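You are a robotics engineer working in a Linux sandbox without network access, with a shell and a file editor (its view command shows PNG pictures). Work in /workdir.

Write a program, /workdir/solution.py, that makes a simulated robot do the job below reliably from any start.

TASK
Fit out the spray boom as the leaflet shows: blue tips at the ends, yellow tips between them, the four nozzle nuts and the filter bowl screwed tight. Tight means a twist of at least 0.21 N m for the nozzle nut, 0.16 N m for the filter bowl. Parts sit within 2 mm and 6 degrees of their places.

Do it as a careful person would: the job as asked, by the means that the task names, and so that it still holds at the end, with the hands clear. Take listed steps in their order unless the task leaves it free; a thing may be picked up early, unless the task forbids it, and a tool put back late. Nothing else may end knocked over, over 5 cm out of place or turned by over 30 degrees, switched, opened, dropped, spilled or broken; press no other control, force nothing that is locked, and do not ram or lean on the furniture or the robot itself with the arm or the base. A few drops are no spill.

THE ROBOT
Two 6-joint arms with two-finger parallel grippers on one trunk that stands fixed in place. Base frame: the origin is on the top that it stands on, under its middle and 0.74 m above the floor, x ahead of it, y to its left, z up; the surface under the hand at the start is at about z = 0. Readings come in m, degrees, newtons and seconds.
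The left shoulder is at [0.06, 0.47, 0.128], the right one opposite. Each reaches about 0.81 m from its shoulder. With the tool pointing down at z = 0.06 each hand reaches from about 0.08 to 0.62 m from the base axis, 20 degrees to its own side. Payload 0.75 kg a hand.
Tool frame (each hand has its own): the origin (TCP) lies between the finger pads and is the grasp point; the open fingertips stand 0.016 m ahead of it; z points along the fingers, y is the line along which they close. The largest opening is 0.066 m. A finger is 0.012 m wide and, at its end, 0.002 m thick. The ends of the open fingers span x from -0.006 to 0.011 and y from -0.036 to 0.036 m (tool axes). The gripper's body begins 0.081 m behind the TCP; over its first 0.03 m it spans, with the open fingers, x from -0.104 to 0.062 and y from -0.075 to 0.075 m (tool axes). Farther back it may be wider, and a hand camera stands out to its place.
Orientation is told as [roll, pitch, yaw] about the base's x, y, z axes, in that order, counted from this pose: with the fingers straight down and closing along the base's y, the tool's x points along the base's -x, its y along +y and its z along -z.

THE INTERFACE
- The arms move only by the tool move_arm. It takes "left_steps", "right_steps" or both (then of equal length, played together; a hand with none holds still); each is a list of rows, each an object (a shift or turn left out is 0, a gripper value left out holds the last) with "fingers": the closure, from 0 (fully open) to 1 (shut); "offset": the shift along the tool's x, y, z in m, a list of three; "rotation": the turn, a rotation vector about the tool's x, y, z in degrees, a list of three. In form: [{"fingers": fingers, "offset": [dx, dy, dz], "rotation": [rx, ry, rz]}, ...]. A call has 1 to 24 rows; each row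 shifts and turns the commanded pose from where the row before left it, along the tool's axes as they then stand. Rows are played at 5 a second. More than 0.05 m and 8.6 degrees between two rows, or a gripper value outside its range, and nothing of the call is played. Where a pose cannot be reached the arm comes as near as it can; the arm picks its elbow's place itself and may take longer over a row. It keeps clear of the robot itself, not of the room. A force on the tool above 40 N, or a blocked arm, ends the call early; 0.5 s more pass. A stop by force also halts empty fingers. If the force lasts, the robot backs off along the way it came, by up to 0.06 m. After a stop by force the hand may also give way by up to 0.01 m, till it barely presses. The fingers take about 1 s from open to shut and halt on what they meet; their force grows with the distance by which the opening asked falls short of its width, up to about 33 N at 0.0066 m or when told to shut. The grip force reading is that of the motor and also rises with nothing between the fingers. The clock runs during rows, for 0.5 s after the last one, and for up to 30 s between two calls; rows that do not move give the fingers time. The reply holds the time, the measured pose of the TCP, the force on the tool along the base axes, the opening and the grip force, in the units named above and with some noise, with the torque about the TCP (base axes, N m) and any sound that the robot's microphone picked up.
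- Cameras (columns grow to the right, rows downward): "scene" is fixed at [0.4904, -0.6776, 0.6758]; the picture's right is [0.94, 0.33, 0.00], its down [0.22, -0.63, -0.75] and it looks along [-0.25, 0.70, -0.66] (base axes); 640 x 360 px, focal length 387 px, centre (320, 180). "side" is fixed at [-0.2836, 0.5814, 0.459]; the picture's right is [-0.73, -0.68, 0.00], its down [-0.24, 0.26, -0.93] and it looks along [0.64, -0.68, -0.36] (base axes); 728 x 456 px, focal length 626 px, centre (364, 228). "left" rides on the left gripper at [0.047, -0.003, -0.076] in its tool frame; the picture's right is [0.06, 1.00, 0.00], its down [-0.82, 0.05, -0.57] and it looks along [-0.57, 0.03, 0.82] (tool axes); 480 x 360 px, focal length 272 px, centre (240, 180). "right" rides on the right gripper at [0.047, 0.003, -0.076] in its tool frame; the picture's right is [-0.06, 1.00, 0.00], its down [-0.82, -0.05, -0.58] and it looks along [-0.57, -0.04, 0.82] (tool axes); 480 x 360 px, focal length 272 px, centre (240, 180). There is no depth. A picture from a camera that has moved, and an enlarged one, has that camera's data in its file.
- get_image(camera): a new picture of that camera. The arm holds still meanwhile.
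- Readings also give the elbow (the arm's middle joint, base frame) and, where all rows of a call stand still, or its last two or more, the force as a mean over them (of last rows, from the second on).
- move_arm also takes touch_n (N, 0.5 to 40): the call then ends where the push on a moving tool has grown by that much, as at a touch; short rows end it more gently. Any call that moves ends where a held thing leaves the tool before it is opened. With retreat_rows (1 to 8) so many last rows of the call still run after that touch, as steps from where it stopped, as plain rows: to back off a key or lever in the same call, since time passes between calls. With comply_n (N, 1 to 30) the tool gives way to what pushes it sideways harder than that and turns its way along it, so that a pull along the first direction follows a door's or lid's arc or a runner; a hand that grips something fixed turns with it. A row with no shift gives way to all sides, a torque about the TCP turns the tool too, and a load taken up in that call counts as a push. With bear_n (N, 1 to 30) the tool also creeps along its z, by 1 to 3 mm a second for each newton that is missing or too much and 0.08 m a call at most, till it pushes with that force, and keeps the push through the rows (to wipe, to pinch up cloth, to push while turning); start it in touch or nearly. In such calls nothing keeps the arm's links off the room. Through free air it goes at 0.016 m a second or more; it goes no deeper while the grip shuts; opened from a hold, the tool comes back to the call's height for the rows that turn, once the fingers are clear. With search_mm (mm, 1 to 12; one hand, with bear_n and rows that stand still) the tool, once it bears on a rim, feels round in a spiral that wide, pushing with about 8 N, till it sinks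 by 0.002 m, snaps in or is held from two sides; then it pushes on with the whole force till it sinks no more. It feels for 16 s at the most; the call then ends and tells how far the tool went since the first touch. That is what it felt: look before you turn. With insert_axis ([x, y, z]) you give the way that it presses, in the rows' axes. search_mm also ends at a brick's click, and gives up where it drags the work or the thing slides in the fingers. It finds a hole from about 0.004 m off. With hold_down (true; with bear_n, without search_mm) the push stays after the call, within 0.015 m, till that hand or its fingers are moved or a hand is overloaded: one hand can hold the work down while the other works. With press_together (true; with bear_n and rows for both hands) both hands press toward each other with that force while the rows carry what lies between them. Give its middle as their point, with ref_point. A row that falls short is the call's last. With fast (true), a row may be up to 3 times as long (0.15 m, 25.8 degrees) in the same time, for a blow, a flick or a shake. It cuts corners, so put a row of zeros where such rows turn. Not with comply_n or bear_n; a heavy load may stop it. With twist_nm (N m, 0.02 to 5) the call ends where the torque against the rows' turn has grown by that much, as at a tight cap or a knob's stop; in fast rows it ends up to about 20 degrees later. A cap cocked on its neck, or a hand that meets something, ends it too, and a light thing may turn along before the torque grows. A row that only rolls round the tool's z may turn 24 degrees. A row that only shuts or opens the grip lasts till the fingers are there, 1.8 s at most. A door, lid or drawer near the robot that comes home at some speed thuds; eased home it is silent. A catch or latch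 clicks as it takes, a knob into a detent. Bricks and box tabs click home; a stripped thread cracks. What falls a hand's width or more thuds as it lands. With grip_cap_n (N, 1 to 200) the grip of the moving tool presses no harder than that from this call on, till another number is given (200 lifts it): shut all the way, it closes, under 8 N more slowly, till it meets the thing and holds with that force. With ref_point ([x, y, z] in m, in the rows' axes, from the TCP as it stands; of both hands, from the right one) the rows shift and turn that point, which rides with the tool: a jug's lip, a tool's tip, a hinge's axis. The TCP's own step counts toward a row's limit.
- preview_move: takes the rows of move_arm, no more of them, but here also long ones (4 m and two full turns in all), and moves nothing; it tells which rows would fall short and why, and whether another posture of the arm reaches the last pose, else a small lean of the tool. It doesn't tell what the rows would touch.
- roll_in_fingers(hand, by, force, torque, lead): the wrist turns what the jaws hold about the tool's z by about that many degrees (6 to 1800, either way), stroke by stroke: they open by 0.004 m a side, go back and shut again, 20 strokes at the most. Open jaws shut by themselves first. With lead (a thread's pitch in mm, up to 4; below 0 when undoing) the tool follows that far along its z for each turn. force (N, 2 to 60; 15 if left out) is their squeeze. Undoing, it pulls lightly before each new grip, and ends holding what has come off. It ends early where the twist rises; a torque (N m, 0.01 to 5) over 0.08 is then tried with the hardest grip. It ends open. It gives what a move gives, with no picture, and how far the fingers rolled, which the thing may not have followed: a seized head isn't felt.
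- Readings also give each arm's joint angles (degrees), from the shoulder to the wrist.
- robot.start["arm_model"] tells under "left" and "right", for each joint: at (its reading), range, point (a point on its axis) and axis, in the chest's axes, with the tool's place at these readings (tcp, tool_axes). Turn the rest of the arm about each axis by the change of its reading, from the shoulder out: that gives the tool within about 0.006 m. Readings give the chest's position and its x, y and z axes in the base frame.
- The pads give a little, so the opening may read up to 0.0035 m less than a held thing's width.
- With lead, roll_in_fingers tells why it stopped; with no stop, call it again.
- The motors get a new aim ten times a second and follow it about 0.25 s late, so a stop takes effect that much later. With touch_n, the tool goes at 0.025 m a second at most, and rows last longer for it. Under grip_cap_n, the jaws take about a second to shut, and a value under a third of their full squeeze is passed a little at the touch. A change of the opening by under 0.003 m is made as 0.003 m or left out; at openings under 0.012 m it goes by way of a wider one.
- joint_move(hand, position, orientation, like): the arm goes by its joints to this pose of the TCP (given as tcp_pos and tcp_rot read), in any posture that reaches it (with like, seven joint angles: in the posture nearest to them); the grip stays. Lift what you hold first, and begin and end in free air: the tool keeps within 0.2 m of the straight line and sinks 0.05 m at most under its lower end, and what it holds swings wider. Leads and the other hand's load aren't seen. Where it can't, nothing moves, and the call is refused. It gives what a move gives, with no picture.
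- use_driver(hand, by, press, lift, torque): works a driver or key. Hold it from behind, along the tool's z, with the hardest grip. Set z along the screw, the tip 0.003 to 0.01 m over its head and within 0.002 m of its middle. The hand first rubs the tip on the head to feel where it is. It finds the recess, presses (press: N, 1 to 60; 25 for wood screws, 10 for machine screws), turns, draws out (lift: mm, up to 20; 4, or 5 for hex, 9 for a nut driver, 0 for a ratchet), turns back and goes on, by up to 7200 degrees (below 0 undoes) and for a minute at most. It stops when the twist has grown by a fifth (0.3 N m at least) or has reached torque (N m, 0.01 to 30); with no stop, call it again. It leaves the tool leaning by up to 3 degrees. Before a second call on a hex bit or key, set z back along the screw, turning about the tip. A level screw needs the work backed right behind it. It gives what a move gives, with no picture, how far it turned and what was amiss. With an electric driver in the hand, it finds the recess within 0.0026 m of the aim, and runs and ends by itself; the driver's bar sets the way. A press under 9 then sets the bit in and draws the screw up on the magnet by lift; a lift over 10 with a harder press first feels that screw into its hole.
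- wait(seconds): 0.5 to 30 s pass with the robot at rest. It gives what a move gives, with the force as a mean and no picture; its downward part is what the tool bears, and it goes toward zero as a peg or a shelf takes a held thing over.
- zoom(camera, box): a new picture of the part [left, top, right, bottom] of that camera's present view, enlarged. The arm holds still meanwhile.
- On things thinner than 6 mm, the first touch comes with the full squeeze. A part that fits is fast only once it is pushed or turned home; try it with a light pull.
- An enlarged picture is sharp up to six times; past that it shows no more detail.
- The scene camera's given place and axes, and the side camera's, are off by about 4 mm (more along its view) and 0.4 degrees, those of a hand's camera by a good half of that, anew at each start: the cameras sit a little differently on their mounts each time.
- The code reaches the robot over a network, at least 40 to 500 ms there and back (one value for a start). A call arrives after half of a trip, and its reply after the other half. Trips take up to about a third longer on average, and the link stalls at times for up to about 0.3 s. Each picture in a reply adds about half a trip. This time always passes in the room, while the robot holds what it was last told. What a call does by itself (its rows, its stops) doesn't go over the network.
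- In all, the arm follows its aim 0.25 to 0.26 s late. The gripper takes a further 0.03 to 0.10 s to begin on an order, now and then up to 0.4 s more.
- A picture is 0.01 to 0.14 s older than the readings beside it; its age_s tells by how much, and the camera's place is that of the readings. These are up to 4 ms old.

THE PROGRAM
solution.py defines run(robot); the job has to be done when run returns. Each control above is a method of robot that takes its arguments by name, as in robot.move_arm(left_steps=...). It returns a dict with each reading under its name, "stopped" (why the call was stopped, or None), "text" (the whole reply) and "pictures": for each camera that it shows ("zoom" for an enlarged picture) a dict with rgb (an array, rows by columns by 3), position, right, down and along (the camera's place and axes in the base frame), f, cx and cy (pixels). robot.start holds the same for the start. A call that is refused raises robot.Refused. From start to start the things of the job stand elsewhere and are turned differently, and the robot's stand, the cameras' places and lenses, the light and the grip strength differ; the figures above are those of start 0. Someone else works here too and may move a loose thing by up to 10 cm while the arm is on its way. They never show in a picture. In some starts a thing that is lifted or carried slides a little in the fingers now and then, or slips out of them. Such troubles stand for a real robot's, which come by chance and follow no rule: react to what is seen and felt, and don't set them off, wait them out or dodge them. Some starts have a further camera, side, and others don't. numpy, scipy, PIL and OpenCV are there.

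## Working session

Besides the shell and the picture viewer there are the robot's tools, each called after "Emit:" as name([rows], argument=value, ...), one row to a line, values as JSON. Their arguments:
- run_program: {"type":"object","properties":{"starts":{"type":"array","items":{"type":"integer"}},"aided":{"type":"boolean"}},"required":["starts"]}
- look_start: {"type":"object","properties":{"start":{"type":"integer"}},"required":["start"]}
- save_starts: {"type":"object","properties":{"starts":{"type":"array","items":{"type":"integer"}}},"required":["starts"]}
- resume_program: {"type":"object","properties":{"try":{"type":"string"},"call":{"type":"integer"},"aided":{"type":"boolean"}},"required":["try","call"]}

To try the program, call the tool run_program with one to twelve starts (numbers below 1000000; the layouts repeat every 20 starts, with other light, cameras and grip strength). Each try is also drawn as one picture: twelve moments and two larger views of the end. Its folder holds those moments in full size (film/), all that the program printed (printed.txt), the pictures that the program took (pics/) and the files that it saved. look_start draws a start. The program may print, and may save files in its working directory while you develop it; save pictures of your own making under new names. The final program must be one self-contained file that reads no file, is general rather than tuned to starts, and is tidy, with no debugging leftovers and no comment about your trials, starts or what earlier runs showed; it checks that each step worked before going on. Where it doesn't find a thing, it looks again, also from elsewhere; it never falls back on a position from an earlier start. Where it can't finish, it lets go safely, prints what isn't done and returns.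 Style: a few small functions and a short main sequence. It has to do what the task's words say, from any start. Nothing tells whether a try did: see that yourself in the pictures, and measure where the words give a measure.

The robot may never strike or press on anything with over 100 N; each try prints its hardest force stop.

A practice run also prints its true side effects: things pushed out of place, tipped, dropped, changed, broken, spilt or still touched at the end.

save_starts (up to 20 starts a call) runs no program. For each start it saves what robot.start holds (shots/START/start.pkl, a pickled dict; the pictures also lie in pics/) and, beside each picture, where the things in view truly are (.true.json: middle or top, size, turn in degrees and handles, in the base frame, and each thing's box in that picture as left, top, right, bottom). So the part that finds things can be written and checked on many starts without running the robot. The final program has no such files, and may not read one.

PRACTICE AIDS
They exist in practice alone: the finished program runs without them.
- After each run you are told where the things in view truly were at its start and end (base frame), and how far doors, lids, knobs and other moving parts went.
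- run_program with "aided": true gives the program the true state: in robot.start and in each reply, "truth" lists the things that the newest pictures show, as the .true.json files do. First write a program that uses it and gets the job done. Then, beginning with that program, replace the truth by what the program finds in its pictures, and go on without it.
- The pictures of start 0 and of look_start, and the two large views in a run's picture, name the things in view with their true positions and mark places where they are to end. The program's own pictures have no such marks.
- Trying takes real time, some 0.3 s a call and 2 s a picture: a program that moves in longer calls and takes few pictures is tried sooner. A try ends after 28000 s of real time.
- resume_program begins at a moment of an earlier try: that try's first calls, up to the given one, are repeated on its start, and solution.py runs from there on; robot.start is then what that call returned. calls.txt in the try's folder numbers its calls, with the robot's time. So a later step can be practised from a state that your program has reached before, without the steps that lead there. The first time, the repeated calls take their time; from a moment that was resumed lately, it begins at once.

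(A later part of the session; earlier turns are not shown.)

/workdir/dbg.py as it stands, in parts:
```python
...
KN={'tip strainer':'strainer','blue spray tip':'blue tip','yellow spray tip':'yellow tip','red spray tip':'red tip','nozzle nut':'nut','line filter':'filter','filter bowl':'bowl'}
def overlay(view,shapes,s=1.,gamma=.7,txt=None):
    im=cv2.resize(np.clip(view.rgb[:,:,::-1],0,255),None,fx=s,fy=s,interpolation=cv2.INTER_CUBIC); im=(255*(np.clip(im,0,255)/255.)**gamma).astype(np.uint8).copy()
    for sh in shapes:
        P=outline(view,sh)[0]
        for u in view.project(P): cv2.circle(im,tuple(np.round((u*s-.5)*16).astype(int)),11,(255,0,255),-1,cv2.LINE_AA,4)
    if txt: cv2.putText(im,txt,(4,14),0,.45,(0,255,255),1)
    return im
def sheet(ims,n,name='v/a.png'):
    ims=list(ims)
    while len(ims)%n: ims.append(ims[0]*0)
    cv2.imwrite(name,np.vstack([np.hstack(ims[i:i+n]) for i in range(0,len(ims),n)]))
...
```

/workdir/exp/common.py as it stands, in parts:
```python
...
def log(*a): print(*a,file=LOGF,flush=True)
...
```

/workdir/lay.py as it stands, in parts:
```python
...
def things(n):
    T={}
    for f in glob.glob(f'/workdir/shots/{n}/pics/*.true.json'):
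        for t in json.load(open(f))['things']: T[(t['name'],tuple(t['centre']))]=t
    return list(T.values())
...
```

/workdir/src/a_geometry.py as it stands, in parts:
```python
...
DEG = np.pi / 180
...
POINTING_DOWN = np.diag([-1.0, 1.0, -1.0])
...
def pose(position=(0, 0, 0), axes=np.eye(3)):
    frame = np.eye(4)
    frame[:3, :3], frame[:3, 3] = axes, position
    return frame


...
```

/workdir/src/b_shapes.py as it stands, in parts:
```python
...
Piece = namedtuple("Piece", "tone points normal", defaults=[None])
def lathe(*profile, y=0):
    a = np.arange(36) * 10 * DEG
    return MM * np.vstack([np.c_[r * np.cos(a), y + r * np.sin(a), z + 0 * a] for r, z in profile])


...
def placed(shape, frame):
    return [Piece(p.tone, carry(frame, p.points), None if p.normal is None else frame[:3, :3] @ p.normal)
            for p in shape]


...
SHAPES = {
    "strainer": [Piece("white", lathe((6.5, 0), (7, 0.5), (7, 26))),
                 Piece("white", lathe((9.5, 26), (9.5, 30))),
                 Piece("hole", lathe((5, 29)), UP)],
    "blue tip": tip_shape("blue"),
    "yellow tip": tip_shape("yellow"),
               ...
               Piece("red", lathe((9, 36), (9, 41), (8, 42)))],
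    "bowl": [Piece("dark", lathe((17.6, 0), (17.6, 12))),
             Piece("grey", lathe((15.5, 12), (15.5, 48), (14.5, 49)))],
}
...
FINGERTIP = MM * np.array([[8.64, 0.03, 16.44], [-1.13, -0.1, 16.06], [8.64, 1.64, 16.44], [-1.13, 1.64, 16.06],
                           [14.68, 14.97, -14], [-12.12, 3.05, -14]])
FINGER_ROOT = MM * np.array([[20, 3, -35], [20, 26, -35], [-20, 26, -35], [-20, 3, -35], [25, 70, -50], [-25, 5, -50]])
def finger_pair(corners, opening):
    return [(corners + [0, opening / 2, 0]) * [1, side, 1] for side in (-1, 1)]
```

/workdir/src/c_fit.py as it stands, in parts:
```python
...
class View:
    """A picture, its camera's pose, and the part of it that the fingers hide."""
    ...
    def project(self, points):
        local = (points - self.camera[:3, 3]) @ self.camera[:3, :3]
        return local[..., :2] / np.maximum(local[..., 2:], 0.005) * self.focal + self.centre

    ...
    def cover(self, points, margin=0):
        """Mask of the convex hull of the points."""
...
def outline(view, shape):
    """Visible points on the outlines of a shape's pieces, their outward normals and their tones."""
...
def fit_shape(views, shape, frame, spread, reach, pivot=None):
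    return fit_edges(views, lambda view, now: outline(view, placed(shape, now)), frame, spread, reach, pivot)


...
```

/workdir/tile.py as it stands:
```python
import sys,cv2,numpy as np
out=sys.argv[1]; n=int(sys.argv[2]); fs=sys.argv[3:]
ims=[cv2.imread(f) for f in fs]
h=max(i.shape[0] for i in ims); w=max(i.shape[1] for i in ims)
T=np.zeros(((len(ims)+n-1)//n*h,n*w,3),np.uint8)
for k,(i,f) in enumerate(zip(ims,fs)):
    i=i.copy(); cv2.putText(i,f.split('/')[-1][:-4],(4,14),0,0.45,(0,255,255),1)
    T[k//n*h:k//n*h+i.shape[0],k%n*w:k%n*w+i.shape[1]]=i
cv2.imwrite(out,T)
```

```bash
cd /workdir && grep -v '^roll   16' runs/025_start7/log.txt | grep -v '   sink' | sed "s/'name': '[a-z ]*', //; s/None \[\]//" | cut -c1-170; grep '   sink' runs/025_start7/log.txt | tail -8 | cut -c1-100; grep '^roll   16' runs/025_start7/log.txt | tail -6 | cut -c1-130; ls runs/025_start7/; python3 tile.py v/a.png 3 runs/025_start7/d00[0-8].jpg
```

```text
roll -2.5 j 116.8 lag 0.0 [ -0.24 -59.29  32.64] F [-0.4, 0.7, 1.6] T [-0.22, 0.0, 0.07] 0.0278 26.1 
{'centre': [0.155, -0.16, 0.069], 'size': [0.029, 0.029, 0.02], 'yaw': -114.0, 'tilt': 0, 'foot_top_z': [0.059, 0.079]}
 part bowl [283.09 -43.12   2.05] 0.41 39
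 part bowl [280.38 -43.01   5.55] 0.37 58
at grip    [280.26 -42.79  50.64] F [0.7, 0.2, 4.2] T [-0.35, 0.04, 0.06] w 0.0486 g 0.0 None 281.6
shut       [279.96 -43.09  48.94] F [1.1, 0.0, 4.6] T [-0.19, -0.07, 0.05] w 0.0321 g 26.0 None 282.7
lifted     [280.16 -42.29  79.14] F [-0.5, 1.7, -8.3] T [0.31, -0.03, -0.01] w 0.0321 g 25.8 None 284.5
 in hand [-0.61  0.23 43.38] -> [-2.93  0.21 43.14] axis [ 4.76 -0.14] 0.45 63
 localise wide [ 6.37 -2.56  0.06] [-0.7  -1.02  3.18] 0.73 211
 in hand [-2.93  0.21 43.14] -> [-1.71  0.58 43.47] axis [ 3.52 -0.87] 0.31 45
 localise near [ 5.85 -2.85  0.13] [-0.64 -1.17  3.19] 0.72 255
  axis [ 1.02 -0.69]
in 6.0     [ 157.35 -100.05   98.93] F [1.0, 1.7, 9.9] T [-0.48, 0.18, 0.04] w 0.0321 g 25.6 None 309.5
 in hand [-1.71  0.58 43.47] -> [-1.49  0.88 42.87] axis [ 4.07 -1.  ] 0.4 57
{'centre': [0.157, -0.1, 0.074], 'size': [0.036, 0.036, 0.049], 'yaw': -58.0, 'tilt': 4, 'foot_top_z': [0.047, 0.1]}
CHECKPOINT 349
unl        [ 157.35 -100.05   98.83] F [-1.2, -1.4, 5.1] T [-0.25, 0.09, 0.04] w 0.0321 g 25.8 None 310.7
{'centre': [0.156, -0.101, 0.072], 'size': [0.036, 0.036, 0.049], 'yaw': -122.0, 'tilt': 4, 'foot_top_z': [0.046, 0.099]}
roll -176 j -37.5 lag -0.4 [ 0.55 -0.85 52.13] F [1.2, -0.4, 2.4] T [-0.2, 0.16, -0.02] 0.0451 0.1 
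regrip     [ 157.75 -100.95   96.03] F [-0.4, -1.4, 2.6] T [-0.1, 0.05, 0.03] w 0.0327 g 26.3 None 318.3
{'centre': [0.156, -0.1, 0.07], 'size': [0.036, 0.036, 0.049], 'yaw': 60.0, 'tilt': 2, 'foot_top_z': [0.045, 0.096]}
roll -176 j -37.5 lag -0.4 [ 0.45 -0.95 50.83] F [-0.6, -5.4, 0.3] T [0.33, -0.07, -0.05] 0.0454 0.1 
regrip     [ 157.75 -100.95   94.73] F [-0.3, -4.5, 0.0] T [0.07, 0.06, 0.0] w 0.0329 g 25.5 None 331.9
{'centre': [0.156, -0.1, 0.069], 'size': [0.036, 0.036, 0.049], 'yaw': -119.0, 'tilt': 2, 'foot_top_z': [0.044, 0.095]}
roll -176 j -37.7 lag -0.4 [ 0.65 -1.25 48.93] F [-0.5, -1.8, 0.0] T [0.12, -0.14, 0.0] 0.0454 0.0 
regrip     [ 157.85 -101.35   92.93] F [0.4, -1.8, 1.1] T [0.11, -0.05, 0.01] w 0.0329 g 26.3 None 345.5
{'centre': [0.156, -0.1, 0.068], 'size': [0.036, 0.036, 0.049], 'yaw': 62.0, 'tilt': 2, 'foot_top_z': [0.043, 0.094]}
roll -176 j -37.4 lag -0.5 [ 0.75 -0.75 48.13] F [0.3, -2.1, 0.6] T [0.13, 0.04, -0.07] 0.0454 0.1 
regrip     [ 157.85 -100.75   92.13] F [1.0, -2.3, 0.9] T [0.19, -0.04, -0.05] w 0.0329 g 26.2 None 358.4
{'centre': [0.156, -0.1, 0.067], 'size': [0.036, 0.036, 0.049], 'yaw': -118.0, 'tilt': 2, 'foot_top_z': [0.042, 0.093]}
roll -176 j -37.6 lag -0.3 [ 0.35 -0.35 47.33] F [-0.3, -0.7, 2.9] T [-0.05, 0.13, -0.04] 0.0454 0.0 
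regrip     [ 157.55 -100.45   91.23] F [1.1, 2.0, 2.9] T [-0.21, 0.07, 0.05] w 0.0332 g 26.2 None 372.1
{'centre': [0.156, -0.1, 0.067], 'size': [0.036, 0.036, 0.049], 'yaw': 62.0, 'tilt': 2, 'foot_top_z': [0.041, 0.092]}
roll -176 j -37.8 lag -0.2 [ 0.35 -0.75 46.43] F [-1.7, -5.3, 0.3] T [0.33, -0.16, -0.04] 0.0454 0.0 
regrip     [ 157.45 -100.75   90.43] F [-0.1, 0.0, 2.0] T [-0.08, 0.06, -0.03] w 0.0332 g 26.2 None 385.3
{'centre': [0.156, -0.1, 0.065], 'size': [0.036, 0.036, 0.049], 'yaw': -116.0, 'tilt': 2, 'foot_top_z': [0.04, 0.091]}
CHECKPOINT 445
   sink [ 0.41 -0.64 67.46] bend -0.3 -0.6 F [0.7, 0.9, 4.3] tilt [-4.41 -0.1 ]
   sink [ 0.51 -0.84 65.26] bend -0.5 -0.9 F [0.7, 0.5, 4.4] tilt [-4.41 -0.09]
   sink [ 0.31 -0.06 63.06] bend -0.7 -1.2 F [0.9, 1.2, 4.9] tilt [-4.41  0.01]
   sink [-0.19  0.73 60.86] bend -0.9 -1.5 F [1.3, -0.5, 5.0] tilt [-4.41 -0.  ]
   sink [ 0.01  0.74 59.16] bend -0.6 -1.1 F [0.6, 0.0, 5.0] tilt [-4.41  0.01]
   sink [-0.47 -0.44 56.56] bend -1.2 -2.0 F [1.1, 2.5, 3.6] tilt [-4.51 -0.09]
   sink [-0.67  0.14 56.06] bend 0.3 0.4 F [0.3, -1.8, 6.1] tilt [-4.51  0.01]
   sink [-1.44  0.6  55.46] bend 1.7 2.7 F [1.0, 1.7, 9.9] tilt [-4.61  0.09]
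roll   16 j 57.3 lag 0.6 [ 0.75 -0.75 45.93] F [-1.1, -3.2, 1.7] T [0.34, -0.01, 0.05] 0.0324 25.9 None []
roll   16 j 73.1 lag 0.7 [ 1.15 -0.85 45.93] F [1.4, -0.2, 1.6] T [0.28, 0.13, 0.02] 0.0324 25.8 None []
roll   16 j 89.1 lag 0.7 [ 1.25 -0.75 45.93] F [2.3, 5.6, 5.7] T [0.04, -0.1, 0.11] 0.0324 25.9 None []
roll   16 j 105.2 lag 0.6 [ 2.15 -0.55 45.93] F [1.8, 0.1, 3.8] T [0.16, -0.2, 0.09] 0.0324 26.2 None []
roll   16 j 121.0 lag 0.8 [ 2.75 -0.75 46.03] F [2.1, -0.9, 5.6] T [0.01, -0.01, 0.12] 0.0324 26.1 None []
roll   16 j 135.7 lag 2.2 [ 2.85 -0.75 45.93] F [3.7, 4.1, 3.3] T [0.01, -0.1, 0.32] 0.0324 25.9 None []
bowl.pkl
calls.txt
ck349.pkl
ck445.pkl
d000.jpg
d001.jpg
d002.jpg
d003.jpg
d004.jpg
d005.jpg
d006.jpg
d007.jpg
d008.jpg
d009.jpg
d010.jpg
film
film.png
log.txt
pics
printed.txt
solution.py
```

View /workdir/v/a.png

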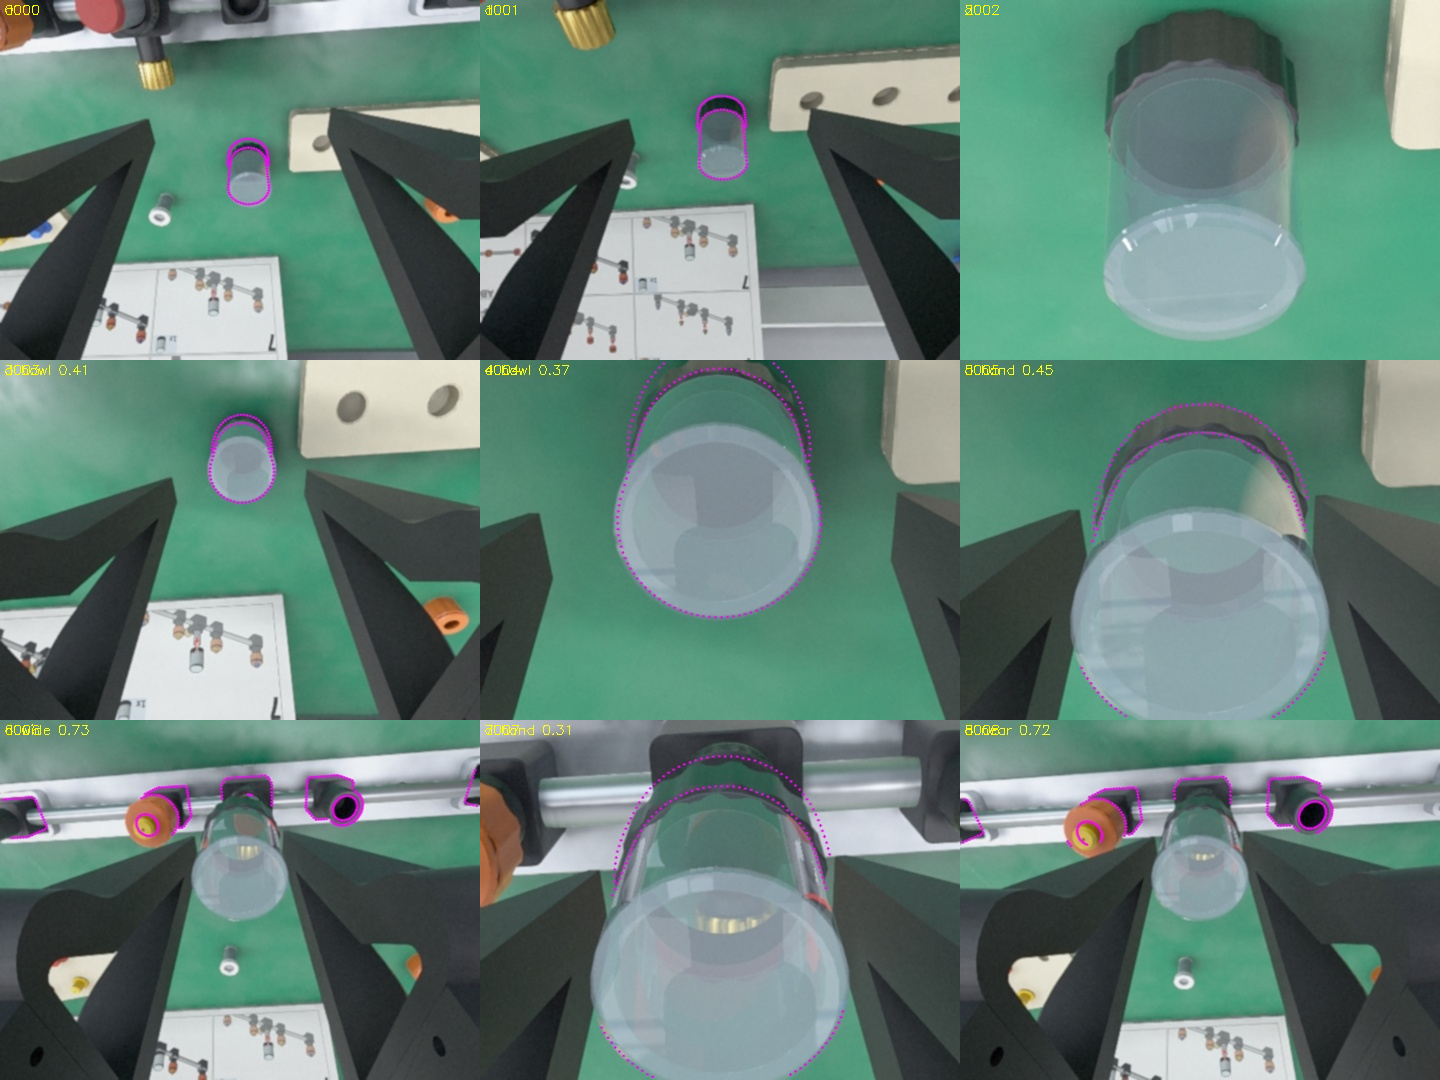

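```bash
cd /workdir && cat dev.py dbg.py | head -70; ls runs/025_start7/pics | head -30; cat > f5.py <<'EOF'
import pickle,sys
exec(''.join(open(f).read() for f in ['src/a_geometry.py','src/b_shapes.py','src/c_fit.py']))
rgb,cam,f,c=pickle.load(open('runs/025_start7/bowl.pkl','rb'))
v=View({'rgb':rgb,'f':f,'cx':c[0],'cy':c[1]},cam)
best=[]
for rg in (16,16.5,17):
  for hc in (12,13,14,15,16):
    for zd in (44,45,46,47):
      for rc in (17.3,17.7,18):
        sh=[Piece('dark',lathe((rc,0),(rc,hc))),Piece('grey',lathe((rg,zd),(rg,48.3),(rg-.7,49)))]
        ft=fit_shape([v],sh,pose([.279,-.043,0]),[.005,.005,.004,0,0,0],.002)
        best.append((round(ft.score,2),rg,hc,zd,rc,(ft.frame[:3,3]*1000).round(1)))
best.sort(key=lambda b:-b[0])
for b in best[:10]: print(b)
_,rg,hc,zd,rc,p=best[0]
sh=[Piece('dark',lathe((rc,0),(rc,hc))),Piece('grey',lathe((rg,zd),(rg,48.3),(rg-.7,49)))]
im=cv2.resize(rgb[:,:,::-1].astype(np.uint8),None,fx=2,fy=2)
for u in v.project(outline(v,placed(sh,pose(p/1000)))[0]): cv2.circle(im,tuple(np.round(u*2).astype(int)),1,(255,0,255),-1)
cv2.imwrite('v/a.png',im)
EOF
python3 f5.py
```

```text
import numpy as np, cv2, pickle, json, glob
from scipy.spatial.transform import Rotation as Rot
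R0=np.diag([-1.,1,-1])
def camT(p):
    T=np.eye(4); R=np.c_[p['right'],p['down'],p['along']]; u,_,v=np.linalg.svd(R); T[:3,:3]=u@v; T[:3,3]=p['position']; return T
def proj(p,T,X):
    c=(np.atleast_2d(X)-T[:3,3])@T[:3,:3]
    return c[:,:2]/c[:,2:]*p['f']+[p['cx'],p['cy']]
def toolT(r,h):
    T=np.eye(4); T[:3,:3]=Rot.from_euler('xyz',r[h+'_tcp_rot'],degrees=True).as_matrix()@R0; T[:3,3]=r[h+'_tcp_pos']; return T
def expm(v):
    T=np.eye(4); T[:3,:3]=Rot.from_rotvec(v[3:]).as_matrix(); T[:3,3]=v[:3]; return T
def circ(c,r,n=48):
    a=np.linspace(0,2*np.pi,n+1); return np.c_[c[0]+r*np.cos(a),c[1]+r*np.sin(a),np.full(n+1,c[2])]
def draw(im,uv,col,s=1):
    if np.abs(uv).max()<1e4: cv2.polylines(im,[np.round((uv*s-0.5)*16).astype(np.int32)],False,col,1,cv2.LINE_AA,4)
import glob,pickle,json,sys,time
exec(''.join(open(f).read() for f in sorted(glob.glob('/workdir/src/[a-y]_*.py'))))
np.set_printoptions(linewidth=200,suppress=True,precision=2)
from dev import camT,toolT
KN={'tip strainer':'strainer','blue spray tip':'blue tip','yellow spray tip':'yellow tip','red spray tip':'red tip','nozzle nut':'nut','line filter':'filter','filter bowl':'bowl'}
def overlay(view,shapes,s=1.,gamma=.7,txt=None):
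    im=cv2.resize(np.clip(view.rgb[:,:,::-1],0,255),None,fx=s,fy=s,interpolation=cv2.INTER_CUBIC); im=(255*(np.clip(im,0,255)/255.)**gamma).astype(np.uint8).copy()
    for sh in shapes:
        P=outline(view,sh)[0]
        for u in view.project(P): cv2.circle(im,tuple(np.round((u*s-.5)*16).astype(int)),11,(255,0,255),-1,cv2.LINE_AA,4)
    if txt: cv2.putText(im,txt,(4,14),0,.45,(0,255,255),1)
    return im
def sheet(ims,n,name='v/a.png'):
    ims=list(ims)
    while len(ims)%n: ims.append(ims[0]*0)
    cv2.imwrite(name,np.vstack([np.hstack(ims[i:i+n]) for i in range(0,len(ims),n)]))
BOOMS={0:(220,-50),1:(220,-50),2:(120,-50),3:(170,-50),4:(220,-50),5:(220,-50),6:(170,0),7:(170,-100),8:(170,-50),9:(170,0),10:(220,-50),11:(270,-100),12:(170,-100),13:(120,0),14:(120,50),15:(270,-100),16:(170,50),17:(170,-100),18:(120,-50),19:(170,0)}
def trueboom(n): b=BOOMS[n%20]; return pose([b[0]*MM-.013,b[1]*MM,0])
327_right.json
327_right.png
331_right.json
331_right.png
335_right.json
335_right.png
337_right.json
337_right.png
338_zoom.json
338_zoom.png
343_right.json
343_right.png
346_zoom.json
346_zoom.png
354_zoom.json
354_zoom.png
358_right.json
358_right.png
365_right.json
365_right.png
366_zoom.json
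366_zoom.png
388_zoom.json
388_zoom.png
389_right.json
389_right.png
395_right.json
395_right.png
411_right.json
411_right.png
(np.float64(0.62), 16, 13, 45, 17.7, array([280.8, -42.6,  -2. ]))
(np.float64(0.59), 16, 12, 45, 18, array([281.9, -42.6,  -2.7]))
(np.float64(0.59), 16.5, 13, 46, 17.7, array([281.7, -42.8,  -3. ]))
(np.float64(0.59), 16.5, 13, 46, 18, array([282.4, -42.7,  -3.6]))
(np.float64(0.59), 16.5, 14, 46, 17.3, array([280.5, -43. ,  -2.2]))
(np.float64(0.58), 16, 13, 44, 17.7, array([280.8, -42.6,  -2. ]))
(np.float64(0.58), 16, 13, 46, 17.7, array([280.7, -42.6,  -2. ]))
(np.float64(0.58), 17, 13, 46, 18, array([283.2, -42.8,  -4.5]))
(np.float64(0.58), 17, 13, 47, 18, array([283.1, -42.8,  -4.4]))
(np.float64(0.57), 16, 12, 44, 18, array([282. , -42.6,  -2.8]))
```

View /workdir/v/a.png

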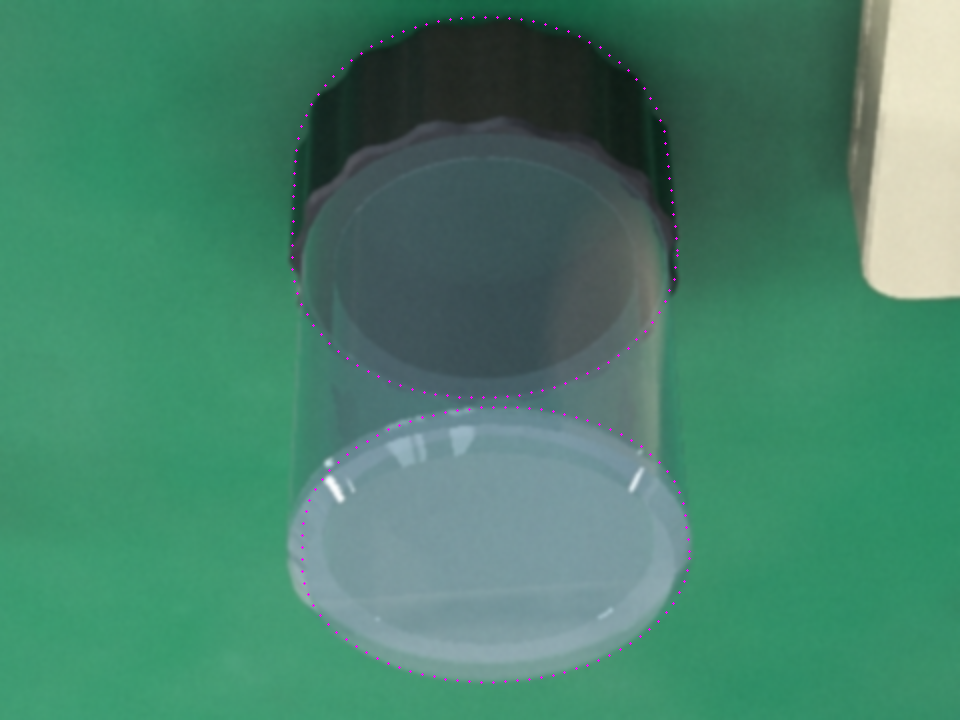

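```bash
cd /workdir && python3 - <<'EOF'
import re
s=open('src/b_shapes.py').read()
s=s.replace('''    "bowl": [Piece("dark", lathe((17.6, 0), (17.6, 12))),
             Piece("grey", lathe((15.5, 12), (15.5, 48), (14.5, 49)))],''','''    "bowl": [Piece("dark", lathe((17.6, 0), (17.6, 13))),
             Piece("grey", lathe((16.5, 46), (16.5, 47.8), (15.3, 49)))],''')
open('src/b_shapes.py','w').write(s)
EOF
ls runs/025_start7/pics | tr '\n' ' ' | cut -c1-1500; cat > f6.py <<'EOF'
from dbg import *
d,kw=pickle.load(open('runs/025_start7/ck349.pkl','rb')); A=d[1]
import os
ims=[]
for fn in sorted(glob.glob('runs/025_start7/pics/*zoom.json'))[-5:]:
    p=json.load(open(fn)); p['rgb']=cv2.imread(fn[:-4]+'png')[:,:,::-1]
    if 'f' not in p: print(p.keys()); break
    v=View(p,A['mount'])
    for c in finger_pair(np.vstack([FINGERTIP,FINGER_ROOT]),.032): v.hidden|=v.cover(c,int(v.focal/130))
    f=fit_shape([v],SHAPES['bowl'],pose([0,0,.044],POINTING_DOWN),[.002,.002,.002,1*DEG,4*DEG,0],.003,np.array([0,0,.01]))
    print(fn,f.frame[:3,3]*1000,f.frame[:2,2]/DEG,f.score,f.count)
    ims.append(overlay(v,[placed(SHAPES['bowl'],f.frame)]))
sheet(ims,3)
EOF
python3 f6.py
```

```text
327_right.json 327_right.png 331_right.json 331_right.png 335_right.json 335_right.png 337_right.json 337_right.png 338_zoom.json 338_zoom.png 343_right.json 343_right.png 346_zoom.json 346_zoom.png 354_zoom.json 354_zoom.png 358_right.json 358_right.png 365_right.json 365_right.png 366_zoom.json 366_zoom.png 388_zoom.json 388_zoom.png 389_right.json 389_right.png 395_right.json 395_right.png 411_right.json 411_right.png 426_right.json 426_right.png 442_right.json 442_right.png 458_right.json 458_right.png 474_right.json 474_right.png 489_right.json 489_right.png 
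runs/025_start7/pics/338_zoom.json [-0.16  0.56 44.04] [0.1  0.04] 0.057692307692307696 6
runs/025_start7/pics/346_zoom.json [ 2.2  -0.19 44.6 ] [-1.44  0.23] 0.13768115942028986 19
runs/025_start7/pics/354_zoom.json [-3.84 -0.08 48.19] [ 1.28 -0.05] 0.6814814814814815 92
runs/025_start7/pics/366_zoom.json [-0.64  0.04 47.31] [-1.8  -0.12] 0.4676258992805755 65
runs/025_start7/pics/388_zoom.json [-0.93 -0.2  47.5 ] [-1.55  0.18] 0.41843971631205673 59
```

View /workdir/v/a.png

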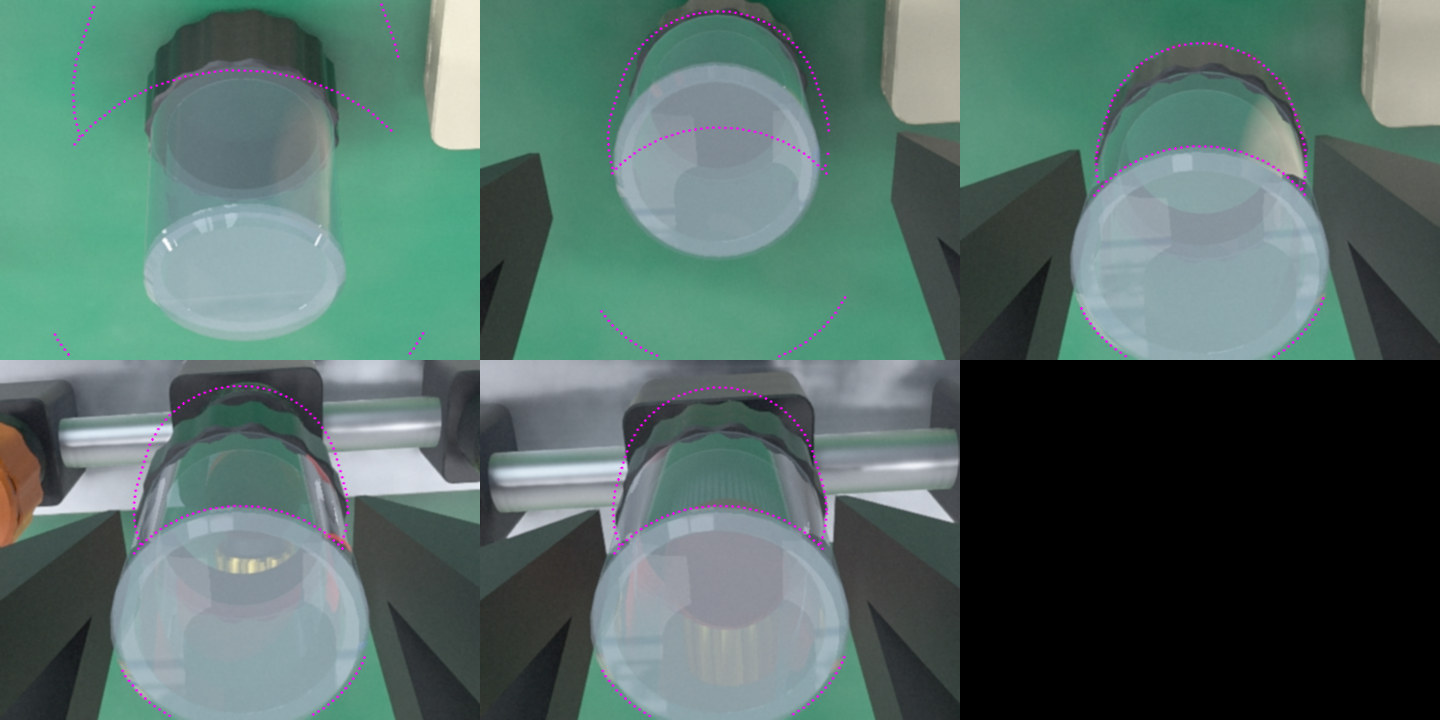

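```bash
cd /workdir && cat lay.py | head -40; python3 - <<'EOF'
from dbg import *
st,LOG=pickle.load(open('runs/010_start14/log.pkl','rb'))
print(len(LOG),type(LOG[0]),[ (type(x), list(x.keys())[:6] if isinstance(x,dict) else x) for x in LOG[0]] if not isinstance(LOG[0],dict) else LOG[0].keys())
print(st['arm_model']['left']['range'])
EOF
python3 lay.py; ls -t v | head -3
```

```text
from dbg import *
def things(n):
    T={}
    for f in glob.glob(f'/workdir/shots/{n}/pics/*.true.json'):
        for t in json.load(open(f))['things']: T[(t['name'],tuple(t['centre']))]=t
    return list(T.values())
if __name__=='__main__':
    ims=[]
    COL={'strainer':(200,200,200),'blue tip':(255,100,0),'yellow tip':(0,220,255),'red tip':(0,0,160),'nut':(0,0,255),'filter':(255,0,255),'bowl':(255,255,0)}
    s=480
    for n in range(20):
        im=np.full((330,480,3),40,np.uint8)
        P=lambda x,y:(int(240-y*s),int(320-x*s))
        for sy in(.47,-.47): cv2.circle(im,P(.06,sy),int(.575*s),(0,90,0),1)
        b=trueboom(n)[:3,3]
        cv2.rectangle(im,P(b[0]-.024,b[1]-.222),P(b[0]+.024,b[1]+.222),(120,120,120),1)
        for y in STEMS+(0,): cv2.circle(im,P(b[0],b[1]+y*MM),5,(120,120,120),-1)
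        cv2.line(im,P(b[0]+.283,-.3),P(b[0]+.283,.1),(90,90,90),1)
        cv2.circle(im,P(0,0),22,(90,90,90),1)
        cnt=0
        for t in things(n):
            c=t['centre']
            if t['name'] in KN:
                cnt+=1
                cv2.circle(im,P(*c[:2]),int(t['size'][0]/2*s),COL[KN[t['name']]],-1)
                if t['tilt']>10:
                    a=t['yaw']*DEG; cv2.line(im,P(*c[:2]),P(c[0]+.04*np.cos(a),c[1]+.04*np.sin(a)),(255,255,0),2)
            elif 'board' in t['name']:
                a=t['yaw']*DEG; R=np.array([[np.cos(a),-np.sin(a)],[np.sin(a),np.cos(a)]])
                q=np.array([[1,1],[1,-1],[-1,-1],[-1,1]])*np.array(t['size'][:2])/2@R.T+c[:2]
                cv2.polylines(im,[np.array([P(*p) for p in q])],True,(100,160,200),1)
        cv2.putText(im,f'{n} ({cnt})',(4,14),0,.5,(0,255,255),1); im[0]=255; im[:,0]=255
        ims.append(im)
    sheet(ims,4)
42 <class 'dict'> dict_keys(['tag', 'hand', 'read', 'pic', 'truth'])
[[-175.0, 175.0], [-104.0, 70.0], [0.0, 0.0], [2.0, 178.0], [-175.0, 175.0], [-105.0, 126.0], [-175.0, 175.0]]
a.png
b.png
scenes1.png
```

View /workdir/v/a.png

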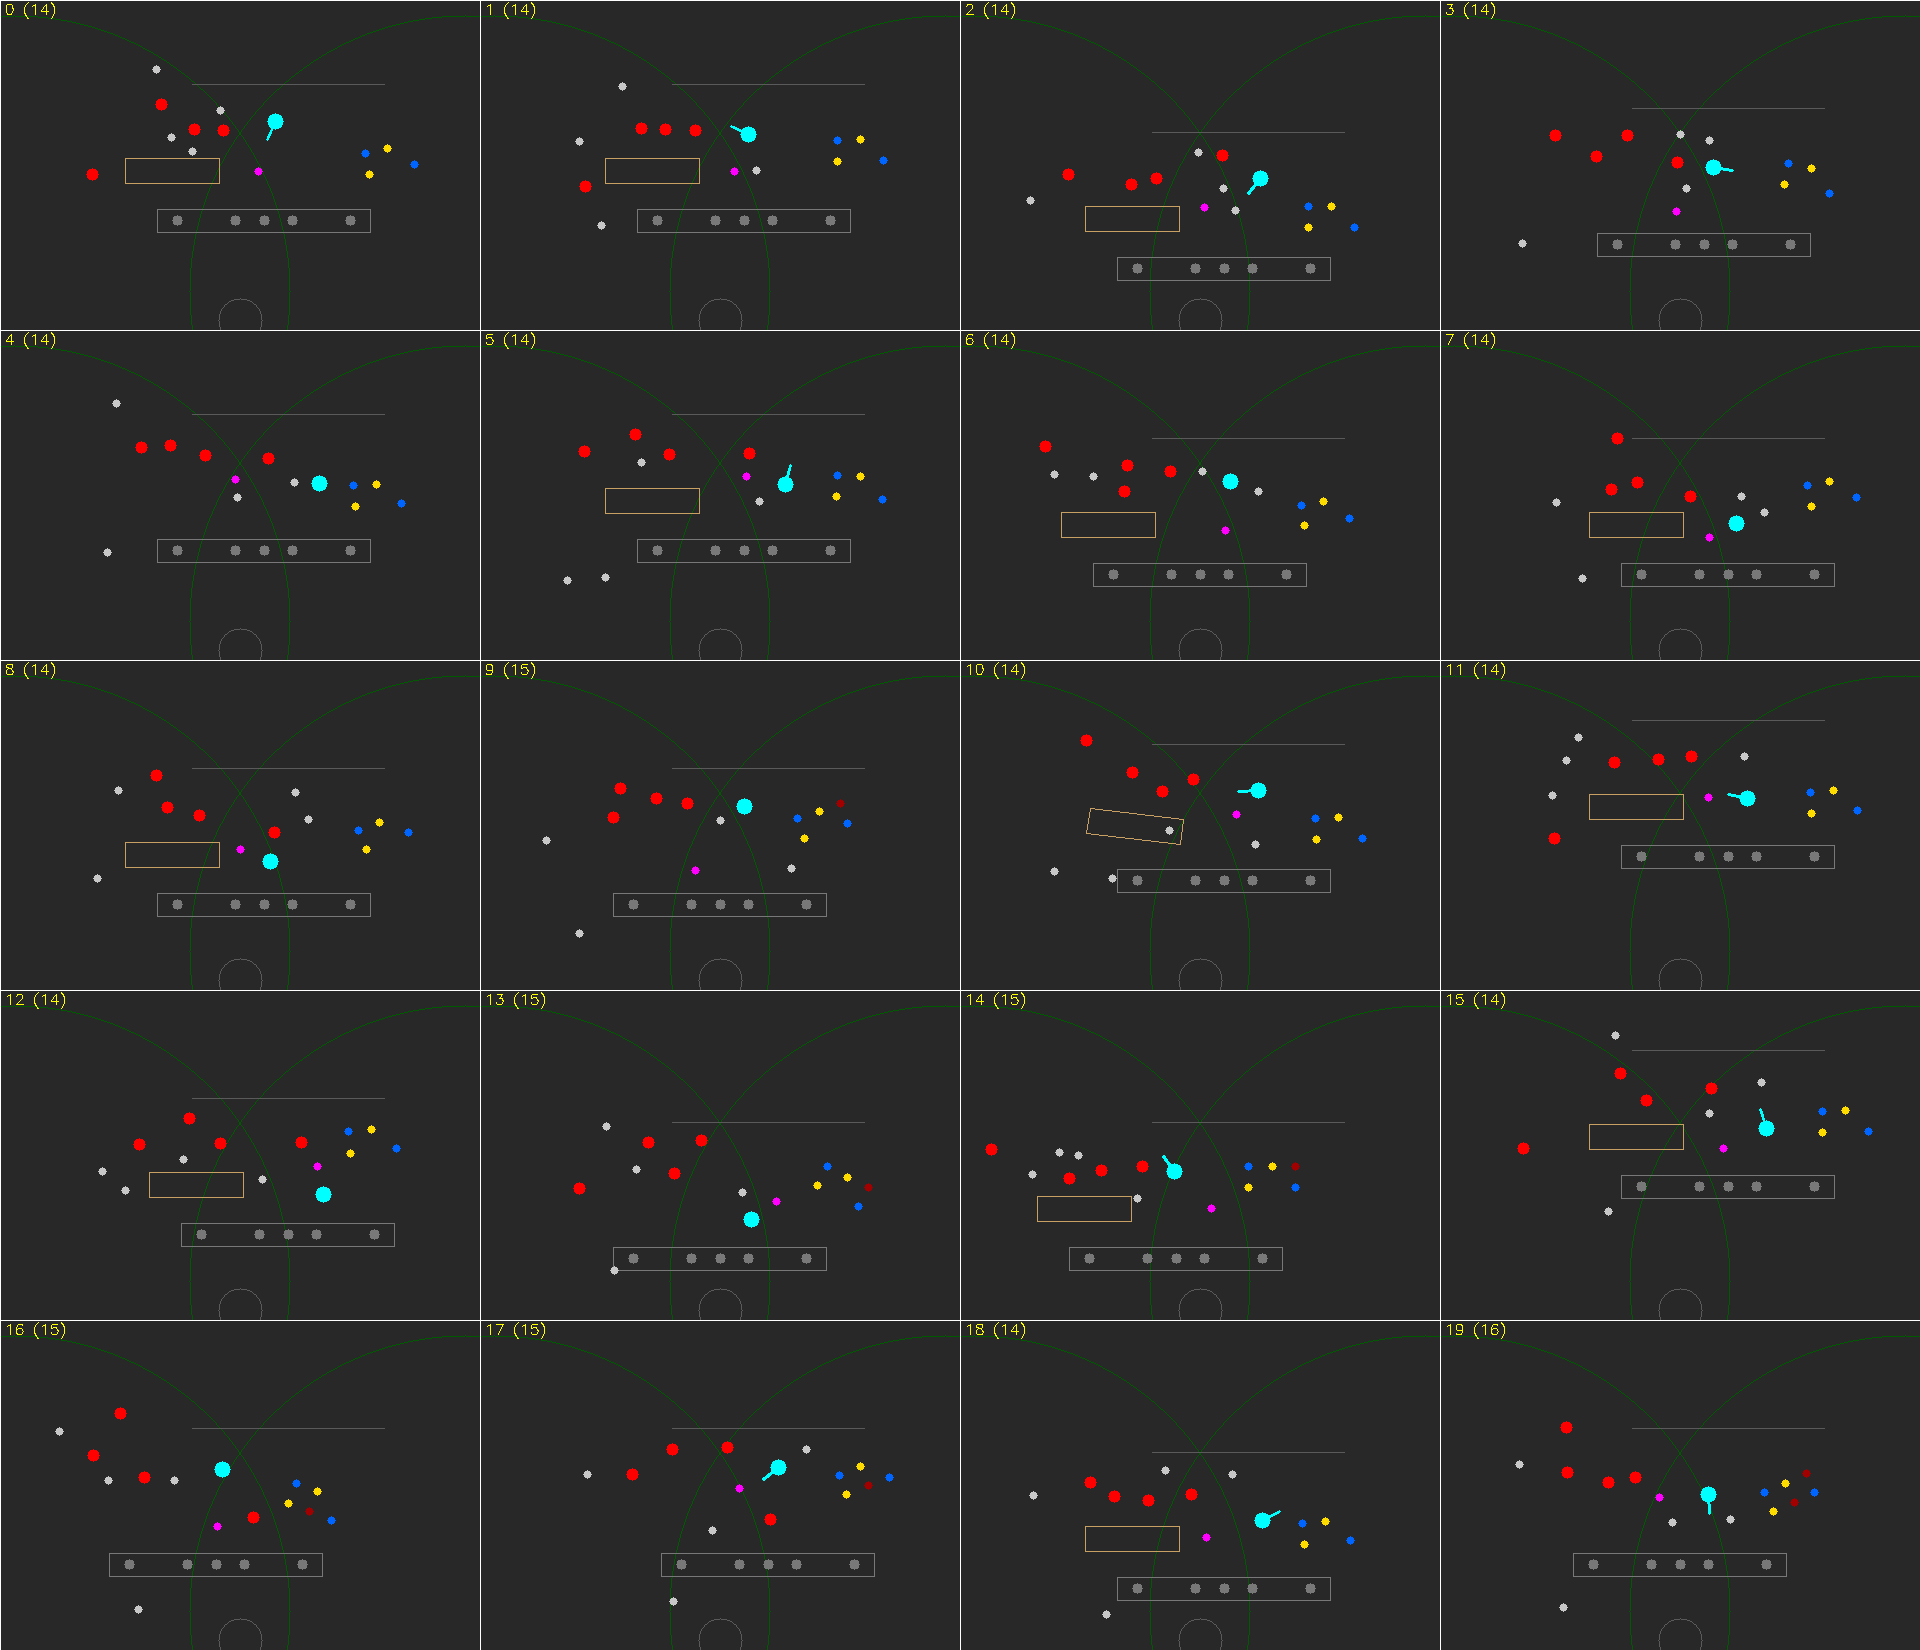

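```bash
cd /workdir && python3 - <<'EOF'
from dbg import *
st,LOG=pickle.load(open('runs/010_start14/log.pkl','rb'))
print([(i,l['hand'][0],l['tag']) for i,l in enumerate(LOG)])
from lay import things
for n in (0,7,14):
    for t in things(n):
        if t['name'] not in KN and t['name'] not in('strainer board','tip board'): print(n,t)
EOF
```

```text
[(0, 'r', 'fing'), (1, 'r', 'fingz'), (2, 'r', 'fing'), (3, 'r', 'fing'), (4, 'r', 'fingz'), (5, 'r', 'fing'), (6, 'r', 'fing'), (7, 'r', 'fingz'), (8, 'r', 'survey'), (9, 'r', 'survey'), (10, 'r', 'survey'), (11, 'r', 'survey'), (12, 'r', 'survey'), (13, 'r', 'survey'), (14, 'r', 'survey'), (15, 'r', 'survey'), (16, 'r', 'survey'), (17, 'r', 'survey'), (18, 'r', 'survey'), (19, 'r', 'survey'), (20, 'r', 'survey'), (21, 'l', 'fing'), (22, 'l', 'fingz'), (23, 'l', 'fing'), (24, 'l', 'fing'), (25, 'l', 'fingz'), (26, 'l', 'fing'), (27, 'l', 'fing'), (28, 'l', 'fingz'), (29, 'l', 'survey'), (30, 'l', 'survey'), (31, 'l', 'survey'), (32, 'l', 'survey'), (33, 'l', 'survey'), (34, 'l', 'survey'), (35, 'l', 'survey'), (36, 'l', 'survey'), (37, 'l', 'survey'), (38, 'l', 'survey'), (39, 'l', 'survey'), (40, 'l', 'survey'), (41, 'l', 'survey')]
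0 {'name': 'spray boom', 'centre': [0.22, -0.05, 0.039], 'size': [0.386, 0.062, 0.058], 'yaw': -90.0, 'tilt': 0, 'foot_top_z': [0.01, 0.068]}
7 {'name': 'leaflet', 'centre': [0.514, -0.222, 0.133], 'size': [0.42, 0.193, 0.265], 'yaw': -88.0, 'tilt': 0, 'foot_top_z': [0.0, 0.265], 'box': [0, 114, 149, 301]}
```

```bash
cd /workdir && python3 - <<'EOF'
from dbg import *
st,LOG=pickle.load(open('runs/010_start14/log.pkl','rb'))
ims=[]
for i in list(range(8,21))[:12]:
    l=LOG[i]; h=l['hand']; r=l['read']; im=l['pic']['rgb'][:,:,::-1].copy()
    cv2.putText(im,f"{i} {np.round(r[h+'_tcp_pos'],2)} {np.round(r[h+'_tcp_rot'])}",(4,350),0,.5,(0,255,255),1); ims.append(im)
sheet(ims,4)
EOF
```

```text
(no output)
```

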